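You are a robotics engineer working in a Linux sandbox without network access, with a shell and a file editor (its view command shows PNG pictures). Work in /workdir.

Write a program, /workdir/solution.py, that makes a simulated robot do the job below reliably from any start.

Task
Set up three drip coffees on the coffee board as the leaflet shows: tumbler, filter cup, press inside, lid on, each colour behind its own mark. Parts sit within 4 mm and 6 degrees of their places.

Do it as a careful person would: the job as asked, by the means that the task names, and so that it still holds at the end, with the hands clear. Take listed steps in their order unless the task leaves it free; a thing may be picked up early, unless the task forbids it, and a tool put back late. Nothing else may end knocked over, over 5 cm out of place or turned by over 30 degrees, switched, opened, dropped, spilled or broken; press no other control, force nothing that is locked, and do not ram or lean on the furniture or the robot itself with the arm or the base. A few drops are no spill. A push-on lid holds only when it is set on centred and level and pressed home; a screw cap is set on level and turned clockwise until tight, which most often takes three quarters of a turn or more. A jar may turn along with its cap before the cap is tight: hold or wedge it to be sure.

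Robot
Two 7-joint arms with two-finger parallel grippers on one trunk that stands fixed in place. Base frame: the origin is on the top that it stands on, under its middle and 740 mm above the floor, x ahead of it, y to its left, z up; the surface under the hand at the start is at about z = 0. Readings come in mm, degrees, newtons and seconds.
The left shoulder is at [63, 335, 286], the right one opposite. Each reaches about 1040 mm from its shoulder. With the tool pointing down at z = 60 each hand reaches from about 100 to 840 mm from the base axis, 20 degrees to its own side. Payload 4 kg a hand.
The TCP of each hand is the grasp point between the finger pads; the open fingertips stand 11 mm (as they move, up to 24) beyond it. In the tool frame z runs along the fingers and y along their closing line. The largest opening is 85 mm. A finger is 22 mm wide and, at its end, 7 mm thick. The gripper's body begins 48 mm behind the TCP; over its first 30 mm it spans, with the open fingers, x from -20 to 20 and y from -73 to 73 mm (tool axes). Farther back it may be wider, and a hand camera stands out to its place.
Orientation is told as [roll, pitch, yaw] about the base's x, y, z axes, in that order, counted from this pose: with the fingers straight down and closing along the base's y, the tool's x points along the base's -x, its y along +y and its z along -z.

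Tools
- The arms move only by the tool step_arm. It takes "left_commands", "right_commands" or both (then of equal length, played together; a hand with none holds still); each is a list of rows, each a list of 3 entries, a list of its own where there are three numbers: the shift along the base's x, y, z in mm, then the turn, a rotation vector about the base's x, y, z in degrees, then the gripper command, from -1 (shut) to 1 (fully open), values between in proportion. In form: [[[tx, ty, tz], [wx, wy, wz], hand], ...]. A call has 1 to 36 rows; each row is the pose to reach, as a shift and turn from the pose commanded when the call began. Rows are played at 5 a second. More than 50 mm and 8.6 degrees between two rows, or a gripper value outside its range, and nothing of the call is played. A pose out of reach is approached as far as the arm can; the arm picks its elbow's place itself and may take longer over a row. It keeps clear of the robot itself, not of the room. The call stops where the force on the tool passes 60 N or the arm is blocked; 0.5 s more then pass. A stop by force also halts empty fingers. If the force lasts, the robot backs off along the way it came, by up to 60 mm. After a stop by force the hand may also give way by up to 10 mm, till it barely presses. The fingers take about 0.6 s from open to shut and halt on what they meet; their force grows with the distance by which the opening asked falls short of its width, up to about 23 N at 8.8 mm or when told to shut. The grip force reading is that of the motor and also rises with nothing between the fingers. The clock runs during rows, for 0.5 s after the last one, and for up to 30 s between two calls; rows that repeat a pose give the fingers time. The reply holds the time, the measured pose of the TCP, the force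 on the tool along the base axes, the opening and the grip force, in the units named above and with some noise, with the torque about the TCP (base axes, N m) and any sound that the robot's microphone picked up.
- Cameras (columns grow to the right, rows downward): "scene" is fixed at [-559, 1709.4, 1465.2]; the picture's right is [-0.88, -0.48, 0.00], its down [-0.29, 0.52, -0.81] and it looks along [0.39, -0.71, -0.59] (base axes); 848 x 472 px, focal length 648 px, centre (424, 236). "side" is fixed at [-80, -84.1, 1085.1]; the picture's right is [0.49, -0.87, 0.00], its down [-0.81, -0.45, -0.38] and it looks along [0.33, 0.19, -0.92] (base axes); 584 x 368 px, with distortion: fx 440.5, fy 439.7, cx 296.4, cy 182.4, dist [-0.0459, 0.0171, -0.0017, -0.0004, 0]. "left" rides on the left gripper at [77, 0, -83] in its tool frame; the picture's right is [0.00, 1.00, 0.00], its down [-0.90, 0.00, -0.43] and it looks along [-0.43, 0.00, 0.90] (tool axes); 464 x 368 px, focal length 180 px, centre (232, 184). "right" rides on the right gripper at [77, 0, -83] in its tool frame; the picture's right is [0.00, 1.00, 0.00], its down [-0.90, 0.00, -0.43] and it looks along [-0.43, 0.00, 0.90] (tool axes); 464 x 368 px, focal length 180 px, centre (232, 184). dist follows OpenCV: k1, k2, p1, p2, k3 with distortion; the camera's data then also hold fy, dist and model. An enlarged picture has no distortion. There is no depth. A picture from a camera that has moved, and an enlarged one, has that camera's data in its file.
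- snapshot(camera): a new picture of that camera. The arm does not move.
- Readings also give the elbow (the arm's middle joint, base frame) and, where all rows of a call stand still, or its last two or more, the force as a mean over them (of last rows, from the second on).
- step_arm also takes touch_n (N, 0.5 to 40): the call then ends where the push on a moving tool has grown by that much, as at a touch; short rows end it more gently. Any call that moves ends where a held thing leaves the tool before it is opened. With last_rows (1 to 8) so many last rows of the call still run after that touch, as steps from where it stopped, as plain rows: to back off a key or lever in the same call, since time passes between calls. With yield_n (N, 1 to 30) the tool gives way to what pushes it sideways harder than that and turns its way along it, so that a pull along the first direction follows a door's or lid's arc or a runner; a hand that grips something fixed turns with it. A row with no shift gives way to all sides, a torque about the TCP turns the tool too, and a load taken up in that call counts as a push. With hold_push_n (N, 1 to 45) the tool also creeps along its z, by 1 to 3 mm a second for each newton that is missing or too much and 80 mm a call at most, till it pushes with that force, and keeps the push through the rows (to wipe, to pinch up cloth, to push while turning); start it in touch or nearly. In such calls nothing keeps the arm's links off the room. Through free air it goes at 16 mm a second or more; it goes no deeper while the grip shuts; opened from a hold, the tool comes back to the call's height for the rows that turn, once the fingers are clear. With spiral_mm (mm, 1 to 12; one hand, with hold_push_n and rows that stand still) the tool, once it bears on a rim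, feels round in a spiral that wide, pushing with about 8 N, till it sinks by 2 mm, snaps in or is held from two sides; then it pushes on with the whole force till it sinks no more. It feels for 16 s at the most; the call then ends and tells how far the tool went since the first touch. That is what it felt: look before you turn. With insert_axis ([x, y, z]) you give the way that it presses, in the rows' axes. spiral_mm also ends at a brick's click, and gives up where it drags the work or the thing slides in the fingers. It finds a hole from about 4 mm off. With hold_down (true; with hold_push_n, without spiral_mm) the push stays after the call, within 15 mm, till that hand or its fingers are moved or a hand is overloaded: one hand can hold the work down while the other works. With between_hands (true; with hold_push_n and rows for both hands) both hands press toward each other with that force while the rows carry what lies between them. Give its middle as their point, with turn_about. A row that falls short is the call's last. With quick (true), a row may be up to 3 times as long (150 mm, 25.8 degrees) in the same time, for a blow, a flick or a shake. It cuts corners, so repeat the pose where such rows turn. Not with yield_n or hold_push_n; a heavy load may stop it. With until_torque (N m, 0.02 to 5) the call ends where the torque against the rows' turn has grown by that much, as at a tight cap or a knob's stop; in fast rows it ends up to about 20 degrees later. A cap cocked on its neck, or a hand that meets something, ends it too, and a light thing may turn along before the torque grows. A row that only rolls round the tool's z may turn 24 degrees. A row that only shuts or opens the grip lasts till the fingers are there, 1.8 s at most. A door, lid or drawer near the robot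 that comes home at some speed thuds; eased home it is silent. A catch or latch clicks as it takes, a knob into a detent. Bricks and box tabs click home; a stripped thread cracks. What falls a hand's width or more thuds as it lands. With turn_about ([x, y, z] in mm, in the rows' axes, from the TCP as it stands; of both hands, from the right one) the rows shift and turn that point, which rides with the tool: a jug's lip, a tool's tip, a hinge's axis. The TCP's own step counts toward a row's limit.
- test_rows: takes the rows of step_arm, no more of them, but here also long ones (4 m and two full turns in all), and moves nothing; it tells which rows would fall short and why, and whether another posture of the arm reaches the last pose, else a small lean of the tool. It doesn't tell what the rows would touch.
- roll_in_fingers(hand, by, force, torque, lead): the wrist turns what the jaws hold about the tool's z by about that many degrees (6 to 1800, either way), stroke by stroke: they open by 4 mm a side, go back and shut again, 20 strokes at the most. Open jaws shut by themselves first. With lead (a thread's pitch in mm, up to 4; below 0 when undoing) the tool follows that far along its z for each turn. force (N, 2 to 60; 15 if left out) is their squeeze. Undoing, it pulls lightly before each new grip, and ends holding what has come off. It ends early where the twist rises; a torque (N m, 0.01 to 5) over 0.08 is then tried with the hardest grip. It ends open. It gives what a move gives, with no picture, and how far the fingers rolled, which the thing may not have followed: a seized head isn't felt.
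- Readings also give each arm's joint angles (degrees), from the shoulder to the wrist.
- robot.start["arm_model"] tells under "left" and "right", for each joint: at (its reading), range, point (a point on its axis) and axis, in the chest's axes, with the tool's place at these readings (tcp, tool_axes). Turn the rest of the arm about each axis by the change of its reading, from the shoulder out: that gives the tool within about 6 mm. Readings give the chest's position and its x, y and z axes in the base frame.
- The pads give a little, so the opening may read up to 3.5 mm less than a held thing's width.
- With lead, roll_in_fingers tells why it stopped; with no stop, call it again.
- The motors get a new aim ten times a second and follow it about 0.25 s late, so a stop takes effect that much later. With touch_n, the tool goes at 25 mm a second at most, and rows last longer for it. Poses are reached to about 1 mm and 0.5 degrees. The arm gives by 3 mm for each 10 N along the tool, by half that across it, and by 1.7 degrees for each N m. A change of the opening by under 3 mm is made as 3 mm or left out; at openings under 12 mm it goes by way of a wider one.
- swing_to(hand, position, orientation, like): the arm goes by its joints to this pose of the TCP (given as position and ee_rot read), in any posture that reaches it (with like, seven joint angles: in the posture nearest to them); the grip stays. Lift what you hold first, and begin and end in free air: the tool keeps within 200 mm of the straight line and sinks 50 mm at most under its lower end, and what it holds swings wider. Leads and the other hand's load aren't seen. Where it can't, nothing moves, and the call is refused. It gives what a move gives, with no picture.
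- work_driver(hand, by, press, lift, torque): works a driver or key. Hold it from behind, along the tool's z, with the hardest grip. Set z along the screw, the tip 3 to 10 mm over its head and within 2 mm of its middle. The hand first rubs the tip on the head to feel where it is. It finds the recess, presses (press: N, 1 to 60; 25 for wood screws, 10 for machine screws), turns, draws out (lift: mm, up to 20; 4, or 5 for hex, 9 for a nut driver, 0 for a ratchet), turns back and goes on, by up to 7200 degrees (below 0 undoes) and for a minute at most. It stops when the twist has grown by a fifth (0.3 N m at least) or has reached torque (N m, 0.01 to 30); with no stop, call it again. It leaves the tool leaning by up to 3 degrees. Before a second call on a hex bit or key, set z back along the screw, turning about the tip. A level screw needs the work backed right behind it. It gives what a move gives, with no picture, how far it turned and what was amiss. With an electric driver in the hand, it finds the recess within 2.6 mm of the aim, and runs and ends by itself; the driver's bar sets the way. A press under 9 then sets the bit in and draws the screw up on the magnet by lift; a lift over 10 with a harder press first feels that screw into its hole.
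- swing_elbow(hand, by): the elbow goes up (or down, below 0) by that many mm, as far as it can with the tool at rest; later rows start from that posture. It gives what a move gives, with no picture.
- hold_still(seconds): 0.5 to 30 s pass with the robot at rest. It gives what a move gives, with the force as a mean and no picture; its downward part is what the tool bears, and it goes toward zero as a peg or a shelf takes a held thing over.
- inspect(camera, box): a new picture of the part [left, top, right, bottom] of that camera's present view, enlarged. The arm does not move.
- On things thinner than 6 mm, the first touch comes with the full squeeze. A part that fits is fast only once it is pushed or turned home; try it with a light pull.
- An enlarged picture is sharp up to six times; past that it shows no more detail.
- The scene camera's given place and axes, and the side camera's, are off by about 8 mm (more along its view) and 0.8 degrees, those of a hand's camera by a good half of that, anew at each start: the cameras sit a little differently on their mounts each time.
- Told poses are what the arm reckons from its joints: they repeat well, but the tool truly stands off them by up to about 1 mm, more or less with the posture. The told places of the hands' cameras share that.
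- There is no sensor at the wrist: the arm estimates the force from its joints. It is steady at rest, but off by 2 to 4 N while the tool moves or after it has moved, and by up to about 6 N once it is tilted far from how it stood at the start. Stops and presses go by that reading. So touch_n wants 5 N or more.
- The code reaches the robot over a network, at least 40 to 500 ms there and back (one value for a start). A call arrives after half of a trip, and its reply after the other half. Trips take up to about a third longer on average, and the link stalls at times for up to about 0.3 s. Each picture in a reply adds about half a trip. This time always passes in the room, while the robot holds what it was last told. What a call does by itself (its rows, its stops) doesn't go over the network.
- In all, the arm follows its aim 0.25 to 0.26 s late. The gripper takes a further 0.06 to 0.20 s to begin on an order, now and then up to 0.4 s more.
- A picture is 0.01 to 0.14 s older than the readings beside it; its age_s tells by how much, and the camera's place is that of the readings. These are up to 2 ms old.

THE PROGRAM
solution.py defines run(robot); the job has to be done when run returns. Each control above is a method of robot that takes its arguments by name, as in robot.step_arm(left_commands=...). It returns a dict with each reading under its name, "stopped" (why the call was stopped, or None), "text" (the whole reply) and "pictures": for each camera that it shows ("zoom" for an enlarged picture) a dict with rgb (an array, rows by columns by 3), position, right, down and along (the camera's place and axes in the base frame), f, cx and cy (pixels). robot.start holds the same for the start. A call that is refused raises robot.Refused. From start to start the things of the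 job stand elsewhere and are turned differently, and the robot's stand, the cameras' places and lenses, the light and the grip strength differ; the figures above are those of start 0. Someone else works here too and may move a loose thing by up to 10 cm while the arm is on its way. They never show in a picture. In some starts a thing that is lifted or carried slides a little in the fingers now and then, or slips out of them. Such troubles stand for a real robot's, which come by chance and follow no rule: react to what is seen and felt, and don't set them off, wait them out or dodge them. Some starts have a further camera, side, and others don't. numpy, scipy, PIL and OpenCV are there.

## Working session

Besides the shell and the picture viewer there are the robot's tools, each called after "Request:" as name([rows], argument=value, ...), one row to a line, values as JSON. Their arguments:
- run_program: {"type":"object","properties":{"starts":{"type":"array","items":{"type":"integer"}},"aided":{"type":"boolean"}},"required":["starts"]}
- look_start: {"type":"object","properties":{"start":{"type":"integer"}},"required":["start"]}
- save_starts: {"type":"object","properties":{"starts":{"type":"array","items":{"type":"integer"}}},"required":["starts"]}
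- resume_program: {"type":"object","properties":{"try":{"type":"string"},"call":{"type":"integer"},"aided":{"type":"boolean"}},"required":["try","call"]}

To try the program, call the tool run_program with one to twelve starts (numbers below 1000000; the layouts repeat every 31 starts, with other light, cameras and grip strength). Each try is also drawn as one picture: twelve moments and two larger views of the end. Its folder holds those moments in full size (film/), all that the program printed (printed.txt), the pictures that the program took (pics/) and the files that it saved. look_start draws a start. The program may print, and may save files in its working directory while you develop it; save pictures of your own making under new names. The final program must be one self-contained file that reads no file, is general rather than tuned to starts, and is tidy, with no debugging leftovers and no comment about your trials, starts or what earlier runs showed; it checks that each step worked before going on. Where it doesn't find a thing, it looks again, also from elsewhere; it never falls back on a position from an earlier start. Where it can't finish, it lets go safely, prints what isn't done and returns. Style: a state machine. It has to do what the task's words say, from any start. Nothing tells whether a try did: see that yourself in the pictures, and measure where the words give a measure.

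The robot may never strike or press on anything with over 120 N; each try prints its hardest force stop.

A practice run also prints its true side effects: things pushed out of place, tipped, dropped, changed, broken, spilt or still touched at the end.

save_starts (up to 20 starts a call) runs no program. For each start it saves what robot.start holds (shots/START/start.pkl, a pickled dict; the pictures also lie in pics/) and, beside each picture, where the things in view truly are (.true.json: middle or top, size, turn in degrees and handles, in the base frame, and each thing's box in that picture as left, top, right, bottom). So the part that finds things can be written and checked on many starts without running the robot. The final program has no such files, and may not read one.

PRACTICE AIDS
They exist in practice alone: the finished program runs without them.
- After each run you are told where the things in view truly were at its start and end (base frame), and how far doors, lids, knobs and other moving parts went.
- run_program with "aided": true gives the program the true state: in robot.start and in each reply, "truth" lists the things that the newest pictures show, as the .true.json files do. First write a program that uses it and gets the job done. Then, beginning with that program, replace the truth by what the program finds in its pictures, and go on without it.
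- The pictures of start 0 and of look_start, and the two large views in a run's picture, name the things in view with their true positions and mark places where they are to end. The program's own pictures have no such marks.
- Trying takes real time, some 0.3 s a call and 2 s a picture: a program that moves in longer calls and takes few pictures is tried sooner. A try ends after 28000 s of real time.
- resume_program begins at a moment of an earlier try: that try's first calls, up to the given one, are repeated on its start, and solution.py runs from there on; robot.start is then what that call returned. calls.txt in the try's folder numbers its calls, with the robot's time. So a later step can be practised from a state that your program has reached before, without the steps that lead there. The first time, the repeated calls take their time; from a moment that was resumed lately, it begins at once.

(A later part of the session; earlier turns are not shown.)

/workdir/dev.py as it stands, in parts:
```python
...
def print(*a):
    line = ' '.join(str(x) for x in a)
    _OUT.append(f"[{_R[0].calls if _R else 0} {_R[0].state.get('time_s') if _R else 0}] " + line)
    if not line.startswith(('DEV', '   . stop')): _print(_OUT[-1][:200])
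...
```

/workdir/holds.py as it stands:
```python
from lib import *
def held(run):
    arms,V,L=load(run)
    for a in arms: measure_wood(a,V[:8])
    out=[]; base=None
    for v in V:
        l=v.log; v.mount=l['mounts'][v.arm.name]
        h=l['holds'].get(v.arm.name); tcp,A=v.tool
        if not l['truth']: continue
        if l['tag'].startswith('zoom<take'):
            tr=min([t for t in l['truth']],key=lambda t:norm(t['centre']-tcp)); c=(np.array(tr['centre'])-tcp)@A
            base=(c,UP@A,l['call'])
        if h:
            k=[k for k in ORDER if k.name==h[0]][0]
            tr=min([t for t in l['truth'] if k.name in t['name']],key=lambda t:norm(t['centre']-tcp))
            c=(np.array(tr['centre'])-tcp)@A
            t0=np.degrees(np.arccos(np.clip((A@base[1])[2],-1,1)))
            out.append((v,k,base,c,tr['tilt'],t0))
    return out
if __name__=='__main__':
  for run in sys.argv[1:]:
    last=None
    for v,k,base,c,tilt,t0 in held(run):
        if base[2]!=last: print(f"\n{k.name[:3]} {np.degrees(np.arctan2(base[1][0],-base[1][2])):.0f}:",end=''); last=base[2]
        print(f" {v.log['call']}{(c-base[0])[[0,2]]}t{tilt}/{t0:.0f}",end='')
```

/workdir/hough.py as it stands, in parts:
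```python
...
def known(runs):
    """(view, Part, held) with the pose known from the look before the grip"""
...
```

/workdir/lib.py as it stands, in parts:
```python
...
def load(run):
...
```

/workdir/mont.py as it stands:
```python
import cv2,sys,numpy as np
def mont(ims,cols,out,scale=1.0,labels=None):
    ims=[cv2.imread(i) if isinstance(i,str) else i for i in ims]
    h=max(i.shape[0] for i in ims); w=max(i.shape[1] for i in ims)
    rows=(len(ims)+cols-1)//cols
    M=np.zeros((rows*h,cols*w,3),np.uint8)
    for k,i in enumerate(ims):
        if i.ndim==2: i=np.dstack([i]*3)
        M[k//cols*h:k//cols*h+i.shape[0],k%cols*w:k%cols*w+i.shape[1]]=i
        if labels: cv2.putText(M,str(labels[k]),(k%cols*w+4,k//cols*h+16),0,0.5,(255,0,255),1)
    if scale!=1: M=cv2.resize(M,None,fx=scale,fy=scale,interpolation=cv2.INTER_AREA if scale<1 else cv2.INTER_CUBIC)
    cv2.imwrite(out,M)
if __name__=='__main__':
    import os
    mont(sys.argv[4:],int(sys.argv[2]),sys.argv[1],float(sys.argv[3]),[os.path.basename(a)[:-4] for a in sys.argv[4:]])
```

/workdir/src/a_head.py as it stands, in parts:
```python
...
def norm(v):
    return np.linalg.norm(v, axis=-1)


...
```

Request:
run_program(starts=[1,2,4,9,13,20,22,26], aided=true)

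```text
start 1: the program ran to its end; ended at 812 s after 382 calls; force stops 0; side effects: none; picture: runs/010_start1/film.png
truly, at the start (base frame, mm): coffee board middle [261.0, 3.0, 11.0], turned -17.0 degrees; milk tumbler middle [354.0, 206.0, 39.0], turned 70.0 degrees; filter cup middle [506.0, -185.0, 33.0], turned -52.0 degrees; filter press middle [244.0, 269.0, 15.0], turned -105.0 degrees; filter lid middle [168.0, -272.0, 15.0], turned -96.0 degrees; milk tumbler middle [411.0, 338.0, 39.0], turned -71.0 degrees; filter cup middle [240.0, -483.0, 33.0], turned -94.0 degrees; filter press middle [274.0, 363.0, 15.0], turned -80.0 degrees; filter lid middle [222.0, -167.0, 15.0], turned 108.0 degrees; milk tumbler middle [451.0, 466.0, 39.0], turned -99.0 degrees; filter cup middle [375.0, -196.0, 33.0], turned -82.0 degrees; filter press middle [268.0, 464.0, 15.0], turned -87.0 degrees; filter lid middle [352.0, -335.0, 15.0], turned -106.0 degrees; leaflet middle [587.0, 117.0, 133.0], turned -86.0 degrees
truly, at the end (base frame, mm): coffee board middle [261.0, 3.0, 11.0], turned -17.0 degrees; milk tumbler middle [364.0, -20.0, 51.0], turned -50.0 degrees; filter cup middle [162.0, 42.0, 117.0], turned 5.0 degrees; filter press middle [364.0, -18.0, 127.0], turned -135.0 degrees; filter lid middle [163.0, 42.0, 159.0], turned -66.0 degrees; milk tumbler middle [263.0, 12.0, 51.0], turned 169.0 degrees; filter cup middle [263.0, 13.0, 117.0], turned 72.0 degrees; filter press middle [262.0, 13.0, 127.0], turned -156.0 degrees; filter lid middle [263.0, 12.0, 159.0], turned 108.0 degrees; milk tumbler middle [163.0, 42.0, 51.0], turned 126.0 degrees; filter cup middle [364.0, -18.0, 117.0], turned 8.0 degrees; filter press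 middle [162.0, 42.0, 127.0], turned 153.0 degrees; filter lid middle [365.0, -18.0, 159.0], turned -61.0 degrees
[183 389.1] the silver cup is not where it was
[382 811.5] dev: calls 382 pictures 94 robot time 811.5 cpu 56

start 2: the program ran to its end; ended at 629 s after 369 calls; force stops 0; side effects: none; picture: runs/010_start2/film.png
truly, at the start (base frame, mm): coffee board middle [227.0, 50.0, 11.0], turned -128.0 degrees; milk tumbler middle [383.0, 266.0, 39.0], turned -177.0 degrees; filter cup middle [462.0, -304.0, 33.0], turned -103.0 degrees; filter press middle [199.0, 312.0, 15.0], turned -100.0 degrees; filter lid middle [171.0, -262.0, 15.0], turned -86.0 degrees; milk tumbler middle [471.0, 291.0, 39.0], turned -115.0 degrees; filter cup middle [435.0, -464.0, 33.0], turned -87.0 degrees; filter press middle [284.0, 314.0, 15.0], turned -114.0 degrees; filter lid middle [141.0, -174.0, 15.0], turned -113.0 degrees; milk tumbler middle [404.0, 480.0, 39.0], turned -115.0 degrees; filter cup middle [403.0, -192.0, 33.0], turned -99.0 degrees; filter press middle [141.0, 437.0, 15.0], turned -120.0 degrees; filter lid middle [304.0, -314.0, 15.0], turned -95.0 degrees; leaflet middle [631.0, 42.0, 133.0], turned -91.0 degrees
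truly, at the end (base frame, mm): coffee board middle [227.0, 50.0, 11.0], turned -128.0 degrees; milk tumbler middle [233.0, 45.0, 51.0], turned -147.0 degrees; filter cup middle [298.0, 129.0, 117.0], turned -13.0 degrees; filter press middle [299.0, 129.0, 127.0], turned -115.0 degrees; filter lid middle [297.0, 129.0, 159.0], turned -116.0 degrees; milk tumbler middle [168.0, -39.0, 51.0], turned -129.0 degrees; filter cup middle [233.0, 46.0, 117.0], turned 17.0 degrees; filter press middle [233.0, 46.0, 127.0], turned -174.0 degrees; filter lid middle [234.0, 46.0, 159.0], turned -99.0 degrees; milk tumbler middle [298.0, 128.0, 51.0], turned -175.0 degrees; filter cup middle [168.0, -38.0, 117.0], turned -54.0 degrees; filter lid middle [168.0, -37.0, 159.0], turned -19.0 degrees
[369 629.5] dev: calls 369 pictures 93 robot time 629.5 cpu 55

start 4: the program ran to its end; ended at 826 s after 385 calls; force stops 0; side effects: none; picture: runs/010_start4/film.png
truly, at the start (base frame, mm): coffee board middle [176.0, 33.0, 11.0], turned -88.0 degrees; milk tumbler middle [350.0, 254.0, 39.0], turned -118.0 degrees; filter cup middle [418.0, -310.0, 33.0], turned -94.0 degrees; filter press middle [242.0, 256.0, 15.0], turned -105.0 degrees; filter lid middle [262.0, -419.0, 15.0], turned -103.0 degrees; milk tumbler middle [342.0, 356.0, 39.0], turned -59.0 degrees; filter cup middle [384.0, -411.0, 33.0], turned 179.0 degrees; filter press middle [209.0, 334.0, 15.0], turned 91.0 degrees; filter lid middle [89.0, -202.0, 15.0], turned -111.0 degrees; milk tumbler middle [348.0, 463.0, 39.0], turned -58.0 degrees; filter cup middle [322.0, -97.0, 33.0], turned -93.0 degrees; filter press middle [190.0, 492.0, 15.0], turned -105.0 degrees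; filter lid middle [304.0, -226.0, 15.0], turned -61.0 degrees; leaflet middle [536.0, 72.0, 133.0], turned -100.0 degrees
truly, at the end (base frame, mm): coffee board middle [176.0, 33.0, 11.0], turned -88.0 degrees; milk tumbler middle [184.0, 32.0, 51.0], turned -58.0 degrees; filter cup middle [179.0, 138.0, 117.0], turned -5.0 degrees; filter press middle [186.0, -72.0, 127.0], turned -150.0 degrees; filter lid middle [179.0, 139.0, 159.0], turned -14.0 degrees; milk tumbler middle [187.0, -72.0, 51.0], turned -30.0 degrees; filter cup middle [183.0, 31.0, 117.0], turned -78.0 degrees; filter press middle [184.0, 31.0, 127.0], turned 75.0 degrees; filter lid middle [182.0, 31.0, 159.0], turned -171.0 degrees; milk tumbler middle [180.0, 138.0, 51.0], turned -148.0 degrees; filter cup middle [186.0, -71.0, 117.0], turned -63.0 degrees; filter press middle [178.0, 137.0, 127.0], turned 121.0 degrees; filter lid middle [186.0, -71.0, 159.0], turned -16.0 degrees
[128 267.1] the tumbler is not where it was
[385 825.8] dev: calls 385 pictures 92 robot time 825.8 cpu 56

start 9: the program ran to its end; ended at 762 s after 416 calls; force stops 0; side effects: none; picture: runs/010_start9/film.png
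truly, at the start (base frame, mm): coffee board middle [252.0, 170.0, 11.0], turned -4.0 degrees; milk tumbler middle [348.0, 331.0, 39.0], turned -95.0 degrees; filter cup middle [452.0, -199.0, 33.0], turned -7.0 degrees; filter press middle [250.0, 378.0, 15.0], turned 54.0 degrees; filter lid middle [235.0, -308.0, 15.0], turned -110.0 degrees; milk tumbler middle [399.0, 460.0, 39.0], turned -119.0 degrees; filter cup middle [379.0, -348.0, 33.0], turned -106.0 degrees; filter press middle [141.0, 424.0, 15.0], turned -62.0 degrees; filter lid middle [131.0, 28.0, 15.0], turned -60.0 degrees; milk tumbler middle [418.0, 560.0, 39.0], turned -65.0 degrees; filter cup middle [321.0, 31.0, 33.0], turned -117.0 degrees; filter press middle [251.0, 543.0, 15.0], turned -75.0 degrees; filter lid middle [146.0, -68.0, 15.0], turned -79.0 degrees; leaflet middle [556.0, 113.0, 133.0], turned -89.0 degrees
truly, at the end (base frame, mm): coffee board middle [252.0, 170.0, 11.0], turned -4.0 degrees; milk tumbler middle [357.0, 171.0, 51.0], turned 130.0 degrees; filter cup middle [147.0, 187.0, 117.0], turned 38.0 degrees; filter press middle [255.0, 180.0, 127.0], turned -10.0 degrees; filter lid middle [148.0, 188.0, 159.0], turned -79.0 degrees; milk tumbler middle [254.0, 179.0, 51.0], turned 91.0 degrees; filter cup middle [255.0, 179.0, 117.0], turned 30.0 degrees; filter press middle [357.0, 171.0, 127.0], turned 178.0 degrees; filter lid middle [255.0, 179.0, 159.0], turned 9.0 degrees; milk tumbler middle [148.0, 187.0, 51.0], turned -169.0 degrees; filter cup middle [356.0, 171.0, 117.0], turned 150.0 degrees; filter press middle [147.0, 187.0, 127.0], turned 165.0 degrees; filter lid middle [356.0, 170.0, 159.0], turned -94.0 degrees
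[416 762.0] dev: calls 416 pictures 99 robot time 762.0 cpu 60

start 13: the program ran to its end; ended at 718 s after 373 calls; force stops 0; side effects: none; picture: runs/010_start13/film.png
truly, at the start (base frame, mm): coffee board middle [214.0, -90.0, 11.0], turned -87.0 degrees; milk tumbler middle [330.0, 38.0, 39.0], turned 4.0 degrees; filter cup middle [483.0, -387.0, 33.0], turned -101.0 degrees; filter press middle [202.0, 134.0, 15.0], turned 156.0 degrees; filter lid middle [138.0, -492.0, 15.0], turned -82.0 degrees; milk tumbler middle [359.0, 252.0, 39.0], turned -110.0 degrees; filter cup middle [439.0, -526.0, 33.0], turned -76.0 degrees; filter press middle [206.0, 272.0, 15.0], turned -90.0 degrees; filter lid middle [181.0, -340.0, 15.0], turned -79.0 degrees; milk tumbler middle [439.0, 350.0, 39.0], turned -70.0 degrees; filter cup middle [357.0, -284.0, 33.0], turned -84.0 degrees; filter press middle [262.0, 358.0, 15.0], turned -79.0 degrees; filter lid middle [384.0, -411.0, 15.0], turned -89.0 degrees; leaflet middle [528.0, 1.0, 133.0], turned -87.0 degrees
truly, at the end (base frame, mm): coffee board middle [214.0, -90.0, 11.0], turned -87.0 degrees; milk tumbler middle [228.0, -195.0, 51.0], turned 80.0 degrees; filter cup middle [216.0, 14.0, 117.0], turned -36.0 degrees; filter press middle [229.0, -196.0, 127.0], turned 160.0 degrees; filter lid middle [216.0, 14.0, 159.0], turned 83.0 degrees; milk tumbler middle [222.0, -90.0, 51.0], turned -31.0 degrees; filter cup middle [222.0, -90.0, 117.0], turned -1.0 degrees; filter press middle [222.0, -90.0, 127.0], turned -120.0 degrees; filter lid middle [221.0, -90.0, 159.0], turned -19.0 degrees; milk tumbler middle [216.0, 15.0, 51.0], turned -115.0 degrees; filter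 cup middle [228.0, -195.0, 117.0], turned -23.0 degrees; filter press middle [216.0, 14.0, 127.0], turned -155.0 degrees; filter lid middle [228.0, -195.0, 159.0], turned -29.0 degrees
[373 717.4] dev: calls 373 pictures 90 robot time 717.4 cpu 55

start 20: the program ran to its end; ended at 682 s after 379 calls; force stops 0; side effects: none; picture: runs/010_start20/film.png
truly, at the start (base frame, mm): coffee board middle [208.0, -166.0, 11.0], turned -98.0 degrees; milk tumbler middle [348.0, -18.0, 39.0], turned 86.0 degrees; filter cup middle [482.0, -453.0, 33.0], turned -109.0 degrees; filter press middle [312.0, 78.0, 15.0], turned -74.0 degrees; filter lid middle [124.0, -585.0, 15.0], turned -117.0 degrees; milk tumbler middle [414.0, 166.0, 39.0], turned -69.0 degrees; filter cup middle [279.0, -685.0, 33.0], turned -103.0 degrees; filter press middle [213.0, 101.0, 15.0], turned -122.0 degrees; filter lid middle [295.0, -405.0, 15.0], turned -114.0 degrees; milk tumbler middle [447.0, 253.0, 39.0], turned -90.0 degrees; filter cup middle [395.0, -285.0, 33.0], turned -84.0 degrees; filter press middle [148.0, 217.0, 15.0], turned -50.0 degrees; filter lid middle [342.0, -510.0, 15.0], turned -56.0 degrees; leaflet middle [620.0, -47.0, 133.0], turned -85.0 degrees
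truly, at the end (base frame, mm): coffee board middle [208.0, -166.0, 11.0], turned -98.0 degrees; milk tumbler middle [202.0, -273.0, 51.0], turned 176.0 degrees; filter cup middle [230.0, -63.0, 117.0], turned -79.0 degrees; filter press middle [203.0, -272.0, 127.0], turned -120.0 degrees; filter lid middle [231.0, -63.0, 159.0], turned 63.0 degrees; milk tumbler middle [216.0, -168.0, 51.0], turned -9.0 degrees; filter cup middle [216.0, -167.0, 117.0], turned 62.0 degrees; filter press middle [215.0, -167.0, 127.0], turned -121.0 degrees; filter lid middle [216.0, -167.0, 159.0], turned -39.0 degrees; milk tumbler middle [230.0, -64.0, 51.0], turned -136.0 degrees; filter cup middle [203.0, -272.0, 117.0], turned -54.0 degrees; filter press middle [230.0, -63.0, 127.0], turned -95.0 degrees; filter lid middle [203.0, -272.0, 159.0], turned 34.0 degrees
[177 309.7] the tumbler bears 8.7 mm too high
[379 681.8] dev: calls 379 pictures 89 robot time 681.8 cpu 53

start 22: the program crashed; ended at 149 s after 112 calls; force stops 0; side effects: none; picture: runs/010_start22/film.png
truly, at the start (base frame, mm): coffee board middle [342.0, -252.0, 11.0], turned 61.0 degrees; milk tumbler middle [333.0, -16.0, 39.0], turned -24.0 degrees; filter cup middle [699.0, -384.0, 33.0], turned 20.0 degrees; filter press middle [140.0, -98.0, 15.0], turned -30.0 degrees; filter lid middle [682.0, -558.0, 15.0], turned -13.0 degrees; milk tumbler middle [257.0, 148.0, 39.0], turned -47.0 degrees; filter cup middle [830.0, -469.0, 33.0], turned 143.0 degrees; filter press middle [201.0, -29.0, 15.0], turned -14.0 degrees; filter lid middle [440.0, -399.0, 15.0], turned -73.0 degrees; milk tumbler middle [134.0, 201.0, 39.0], turned 27.0 degrees; filter cup middle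 [574.0, -271.0, 33.0], turned -58.0 degrees; filter press middle [144.0, 58.0, 15.0], turned -44.0 degrees; filter lid middle [534.0, -493.0, 15.0], turned -29.0 degrees; leaflet middle [610.0, -55.0, 133.0], turned -42.0 degrees
truly, at the end (base frame, mm): coffee board middle [342.0, -252.0, 11.0], turned 61.0 degrees; milk tumbler middle [333.0, -16.0, 39.0], turned -24.0 degrees; filter cup middle [699.0, -384.0, 33.0], turned 20.0 degrees; filter press middle [140.0, -98.0, 15.0], turned -30.0 degrees; filter lid middle [682.0, -558.0, 15.0], turned -13.0 degrees; milk tumbler middle [257.0, 148.0, 39.0], turned -47.0 degrees; filter cup middle [830.0, -469.0, 33.0], turned 143.0 degrees; filter press middle [201.0, -29.0, 15.0], turned -14.0 degrees; filter lid middle [440.0, -399.0, 15.0], turned -73.0 degrees; milk tumbler middle [134.0, 201.0, 39.0], turned 27.0 degrees; filter cup middle [574.0, -271.0, 33.0], turned -58.0 degrees; filter press middle [144.0, 58.0, 15.0], turned -44.0 degrees; filter lid middle [534.0, -493.0, 15.0], turned -29.0 degrees; leaflet middle [610.0, -55.0, 133.0], turned -42.0 degrees
ace of rest
[98 127.7] the right arm finds no way to its place of rest
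[99 128.8] the right arm finds no way to its place of rest
[100 129.9] the right arm finds no way to its place of rest
[101 131.0] the right arm finds no way to its place of rest
[107 137.3] the right arm finds no way to its place of rest
[107 137.3] the right arm finds no way to its place of rest
[107 137.3] the right arm finds no way to its place of rest
[107 137.3] the right arm finds no way to its place of rest
[107 137.3] the right arm finds no way to its place of rest
[107 137.3] the right arm finds no way to its place of rest
[107 137.3] the right arm finds no way to its place of rest
[107 137.3] the right arm finds no way to its place of rest
[107 137.3] the right arm finds no way to its place of rest
[107 137.3] the right arm finds no way to its place of rest
[107 137.3] the right arm finds no way to its place of rest
[107 137.3] the right arm finds no way to its place of rest
[107 137.3] the right arm finds no way to its place of rest
[107 137.3] the right arm finds no way to its place of rest
[112 148.9] dev: calls 112 pictures 18 robot time 148.9 cpu 17
Traceback (most recent call last):
  File "solution.py", line 1544, in run
    _run(r)
    ~~~~^^^
  File "solution.py", line 1499, in run
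    Job(robot).run()
    ~~~~~~~~~~~~~~^^
  File "solution.py", line 1135, in run
    state = state()
  File "solution.py", line 1251, in calibrate
    print("DEV calibrate", arm.name, np.round(mount, 2).tolist(), board, np.round(scores, 2).tolist())
                                     ~~~~~~~~^^^^^^^^^^
TypeError: unsupported operand type(s) for *: 'NoneType' and 'float'

start 26: the program ran to its end; ended at 707 s after 376 calls; force stops 0; side effects: none; picture: runs/010_start26/film.png
truly, at the start (base frame, mm): coffee board middle [231.0, -16.0, 11.0], turned -92.0 degrees; milk tumbler middle [355.0, 102.0, 39.0], turned -136.0 degrees; filter cup middle [373.0, -358.0, 33.0], turned -116.0 degrees; filter press middle [219.0, 214.0, 15.0], turned -111.0 degrees; filter lid middle [169.0, -428.0, 15.0], turned -80.0 degrees; milk tumbler middle [362.0, 202.0, 39.0], turned -72.0 degrees; filter cup middle [412.0, -488.0, 33.0], turned 129.0 degrees; filter press middle [238.0, 310.0, 15.0], turned -66.0 degrees; filter lid middle [262.0, -249.0, 15.0], turned -81.0 degrees; milk tumbler middle [451.0, 418.0, 39.0], turned -85.0 degrees; filter cup middle [392.0, -201.0, 33.0], turned -110.0 degrees; filter press middle [235.0, 391.0, 15.0], turned -68.0 degrees; filter lid middle [152.0, -291.0, 15.0], turned -96.0 degrees; leaflet middle [545.0, 103.0, 133.0], turned -94.0 degrees
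truly, at the end (base frame, mm): coffee board middle [231.0, -16.0, 11.0], turned -92.0 degrees; milk tumbler middle [235.0, -121.0, 51.0], turned -61.0 degrees; filter cup middle [245.0, 90.0, 117.0], turned -34.0 degrees; filter press middle [237.0, -121.0, 127.0], turned -124.0 degrees; filter lid middle [244.0, 90.0, 159.0], turned 55.0 degrees; milk tumbler middle [240.0, -17.0, 51.0], turned 31.0 degrees; filter cup middle [239.0, -16.0, 117.0], turned -119.0 degrees; filter press middle [238.0, -16.0, 127.0], turned -81.0 degrees; filter lid middle [239.0, -15.0, 159.0], turned -36.0 degrees; milk tumbler middle [244.0, 88.0, 51.0], turned -145.0 degrees; filter cup middle [236.0, -122.0, 117.0], turned -82.0 degrees; filter press middle [245.0, 89.0, 127.0], turned -83.0 degrees; filter lid middle [235.0, -121.0, 159.0], turned -80.0 degrees
[198 377.4] carry: the gold cup left the fingers
[376 707.1] dev: calls 376 pictures 93 robot time 707.1 cpu 55
```

```bash
cd /workdir; grep -v "place of rest" runs/010_start22/dev.txt | cut -c1-330 | head -8; echo; grep -h "DEV test" runs/010_start*/dev.txt | wc -l; grep -A3 -B8 "too high" runs/010_start20/dev.txt | cut -c1-150; echo; grep -A4 -B3 "left the tool" runs/010_start26/dev.txt | cut -c1-250; echo; grep "press" runs/010_start2/dev.txt | grep -E "down|seat" | cut -c1-140; grep -h "calibrate" runs/010_start*/dev.txt | cut -c1-140
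```

```text
[41 68.2] DEV calibrate left [-1.31, -6.45, 6.23, 0.49, 0.13, -0.65] [ 341.3 -252.9   61. ] [1.0, 0.98, 1.0, 0.98]
[43 72.1] DEV test right hand would fall short: row 22, 23, 24, 25, 26, 27, 28, 29, 30 (row 22: the arm would meet the other arm; short by 5.0 mm and 0.0 degrees; no clear posture reaches the last pose from here)
[44 72.1] DEV test right hand would fall short: row 22, 23, 24, 25, 26, 27, 28, 29, 30 (row 22: the arm would meet the other arm; short by 16.0 mm and 1.0 degrees; no clear posture reaches the last pose from here)
[45 72.1] DEV test right hand would fall short: row 21, 22, 23, 24, 25, 26, 27, 28, 29, 30 (row 21: the arm would meet the other arm; short by 8.0 mm and 0.0 degrees; no clear posture reaches the last pose from here)
[46 72.1] DEV test right hand would fall short: row 26, 27, 28, 29, 30 (row 26: the arm would meet the other arm; short by 5.0 mm and 0.0 degrees; no clear posture reaches the last pose from here)
[47 72.1] DEV test right hand would fall short: row 28, 29, 30 (row 28: the arm would meet the other arm; short by 9.0 mm and 0.0 degrees; no clear posture reaches the last pose from here; it does with the tool turned by [0.0, -30.0, 0.0] degrees about the base axes)
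[48 72.1] DEV test right hand would fall short: row 27, 28, 29, 30 (row 27: the arm would meet the other arm; short by 5.0 mm and 0.0 degrees; no clear posture reaches the last pose from here; it does with the tool turned by [0.0, -30.0, 0.0] degrees about the base axes)
[49 72.1] DEV test right hand would fall short: row 26, 27, 28, 29, 30 (row 26: the arm would meet the other arm; short by 8.0 mm and 0.0 degrees; no clear posture reaches the last pose from here; it does with the tool turned by [0.0, -30.0, 0.0] degrees about the base axes)

23
[157 275.1] DEV down tumbler [-0.1 -0.  -1. ] [-0.2 -0.4 -0.3] [0.  0.9 1.8] True
[160 279.0] DEV seat tumbler [ 0.2 -0.8  0.5] 0.3 0.98
[166 290.4] DEV take tumbler left [349.1 -18.7   0. ] [ 0.1 -0.3  0. ] 0.72 [-0.1 -0.1 -0.2]
[173 302.7] DEV hold tumbler [ 0.3 -0.   0.4] -0.0 0.87
[173 302.7] DEV board [ 0.4 -0.3  0.3] 0.89
[175 305.7] DEV hold tumbler [ 0.2  0.2 -0.5] 0.1 0.93
[177 309.7]    . stop 177 309.7 stopped in row 5 (left hand): the force on the tool changed by as much as was asked; the commanded pose now li [203.2,
[177 309.7] DEV down tumbler [ 0.2  0.7 -0.5] [-0.1  0.   8.7] [-0.1  1.3  1.1] True
[177 309.7] the tumbler bears 8.7 mm too high
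[179 311.4] DEV hold tumbler [-0.1  0.   0. ] 0.1 0.94
[181 316.8]    . stop 181 316.8 stopped in row 12 (left hand): the force on the tool changed by as much as was asked; the commanded pose now l [203.2,
[181 316.8] DEV down tumbler [ 0.  -0.5  1.3] [-0.1 -0.1 -0.1] [0.3 1.5 2.8] True

[182 347.0] DEV down silver cup [-0.7  0.1  0.2] [0.7 0.5 0.2] [ 0.4 -1.6  3. ] True
[185 351.1] DEV seat silver cup [ 0.2 -0.2 -0.9] 0.1 0.98
[193 367.4] DEV take gold cup right [ 411.5 -488.1    0. ] [-0.1 -0.   0. ] 0.99 [-0.1 -0.5 -0.1]
[198 377.4]    . stop 198 377.4 stopped in row 10 (right hand): the held thing left the tool; the commanded pose is now the measured one [184.8, 546.3, 359.8] [407.2, -273.4, 171.4] ['heard: thud']
[198 377.4] carry: the gold cup left the fingers
[207 390.4] DEV blob [ 435. -295.   12.] ('gold cup', array([ 428.2, -284.4,    0. ]))
[213 402.9] DEV take gold cup right [ 428.4 -284.8    0. ] [-0.1 -0.3  0. ] 0.99 [ 0.5  0.5 -0.2]
[219 414.8] DEV hold gold cup [-0.2  0.4  6.8] -0.0 0.97

[240 410.9] DEV down press [-1.1  0.2 -0.1] [ 0.5  0.8 -0.3] [-0.4 -2.1  1.1] True
[243 414.6] DEV seat press [2.2 0.2 0.7] 0.4 0.99
[262 449.6] DEV down press [-0.1  0.1  0.4] [-0.2 -1.3 -0.9] [-0.2 -1.6  2.9] True
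[265 453.4] DEV seat press [-0.2 -0.8 -0.2] 0.2 0.99
[282 480.5] DEV down press [ 0.4 -0.1  0.1] [ 0.4 -0.6 -0.7] [ 2.3 -0.3  0.4] True
[285 484.2] DEV seat press [-0.2  0.4  0. ] 0.1 0.99
[302 516.2] DEV down press [ 0.3  0.  -0.4] [-0.2 -1.1 -1.7] [0.5 0.2 7. ] False
[305 520.4] DEV seat press [-0.1 -0.6 -0.6] 0.1 0.98
[40 79.0] DEV calibrate left [-5.91, -1.52, -2.28, 0.51, 0.13, 0.21] [260.6   3.6 342.7] [0.98, 0.94, 0.98, 0.97]
[61 125.6] DEV calibrate right [-1.35, -2.19, -0.1, 0.23, -0.2, 0.27] [261.2   2.5 342.5] [1.0, 0.98, 0.99, 0.99]
[40 73.4] DEV calibrate left [2.72, 4.55, -2.33, -0.13, 0.05, 0.15] [213.  -90.7 272.7] [0.98, 0.95, 1.0, 0.97]
[62 115.9] DEV calibrate right [-3.83, 3.33, -4.24, -0.2, -0.07, -0.18] [214.6 -89.9 273.9] [1.0, 0.98, 1.0, 1.0]
[39 61.2] DEV calibrate left [0.73, -0.22, -1.46, 0.29, 0.23, -0.07] [226.8  50.2 232.4] [0.98, 0.98, 0.99, 1.0]
[61 99.6] DEV calibrate right [-1.32, -1.86, 1.63, 0.61, -0.53, 0.24] [226.1  48.6 232. ] [0.98, 1.0, 0.98, 0.98]
[40 69.4] DEV calibrate left [-1.18, 0.52, -3.59, 0.51, 0.2, 0.22] [ 209.3 -167.3  262.2] [0.93, 0.97, 1.0, 1.0]
[63 113.6] DEV calibrate right [1.94, -0.75, 5.18, -0.07, -0.08, 0.55] [ 207.4 -166.3  262.3] [1.0, 0.87, 0.99, 1.0]
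[41 68.2] DEV calibrate left [-1.31, -6.45, 6.23, 0.49, 0.13, -0.65] [ 341.3 -252.9   61. ] [1.0, 0.98, 1.0, 0.98]
[82 102.5] DEV calibrate right [0.0, 0.0, 0.0, 0.0, 0.0, 0.0] [ 341.3 -252.9   61. ] [0.0, 0.0, 0.0, 0.0]
[82 102.5] calibrate: the right camera does not agree with itself about the board
[89 116.5] calibrate: the left arm was stopped: stopped in row 5 (left hand): the arm was blocked (hand on the other arm); the commanded pos
[39 68.7] DEV calibrate left [0.36, -1.92, -4.21, -0.33, 0.19, -0.25] [232.3 -16.4 267.7] [0.96, 0.96, 0.97, 0.99]
[60 109.2] DEV calibrate right [-0.28, 2.06, 3.94, -0.13, 0.42, -0.28] [230.3 -16.2 267.9] [1.0, 1.0, 1.0, 1.0]
[39 78.0] DEV calibrate left [-0.68, 4.09, 6.87, 0.59, -0.03, 0.62] [175.9  32.7 271.2] [1.0, 0.98, 1.0, 1.0]
[60 125.0] DEV calibrate right [3.18, -0.4, 0.45, 0.17, -0.17, 0.3] [175.4  32.9 271.6] [1.0, 0.98, 0.98, 0.98]
[42 71.9] DEV calibrate left [0.31, 2.28, 1.16, 0.17, -0.24, 0.14] [252.1 170.9  -4.5] [1.0, 0.96, 1.0, 0.98]
[64 112.1] DEV calibrate right [1.61, -1.85, -4.05, 0.88, -0.47, 0.35] [251.9 170.2  -4.9] [0.97, 0.98, 1.0, 0.99]
```

```bash
cd /workdir && cat > events.py <<'E'
from lib import *
for run in sys.argv[1:]:
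    L=pickle.load(open(f'runs/{run}/log.pkl','rb')); known=[]
    for i,l in enumerate(L):
        for t in l['truth'] or []:
            c=np.array(t['centre'])
            if any(n==t['name'] and norm(c-p)<2.5 for n,p in known): continue
            known.append((t['name'],c))
            near=min(norm(c-l['st'][h+'_position']) for h in('left','right'))
            if i>8 and not (l.get('holds') and near<60) and not 'check' in l['tag']: print(run,l['call'],l['tag'][:30],t['name'],c,'tilt',t['tilt'])
E
python events.py 010_start{1,2,4,9,13,20,26}; python holds.py 010_start{1,2,4,9,13,20,26} | grep -E "\[ *-?[2-9]\.| -?[2-9]\.[0-9]? ?\]|t[3-9]"
```

```text
010_start1 183 zoom<approach<run<run<run filter cup [ 521. -254.   33.] tilt 0
010_start4 128 zoom<approach<run<run<run milk tumbler [369. 399.  39.] tilt 0
010_start26 203 snapshot<search<run<run<run filter cup [ 429. -285.   33.] tilt 0
lid -28: 354[0.2 0.2]t0/0 356[0.2 0.3]t3/3
cup 0: 225[ 0.4 -0.6]t0/1 227[ 0.  -0.8]t3/2
pre -8: 290[1.  3.2]t0/0 292[1.1 3. ]t1/1
lid -15: 351[-0.9  0. ]t0/1 353[0.1 0.3]t1/0 355[-0.4  0.1]t5/5
tum -0: 138[ 0.3 -0.9]t0/0 140[ 0.5 -4.2]t0/1 142[ 0.1 -3.6]t0/0
pre -8: 295[0.8 2.3]t0/0 297[1.  1.9]t1/1
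lid -15: 322[0.9 0. ]t0/1 324[ 0.4 -0.1]t1/1 326[ 0.2 -0.3]t4/4
tum -0: 136[-0.5 -3.3]t0/1 138[-0.7 -3.8]t0/0
cup 0: 219[-0.3  6.2]t0/0 221[-0.1  6.8]t0/0
```

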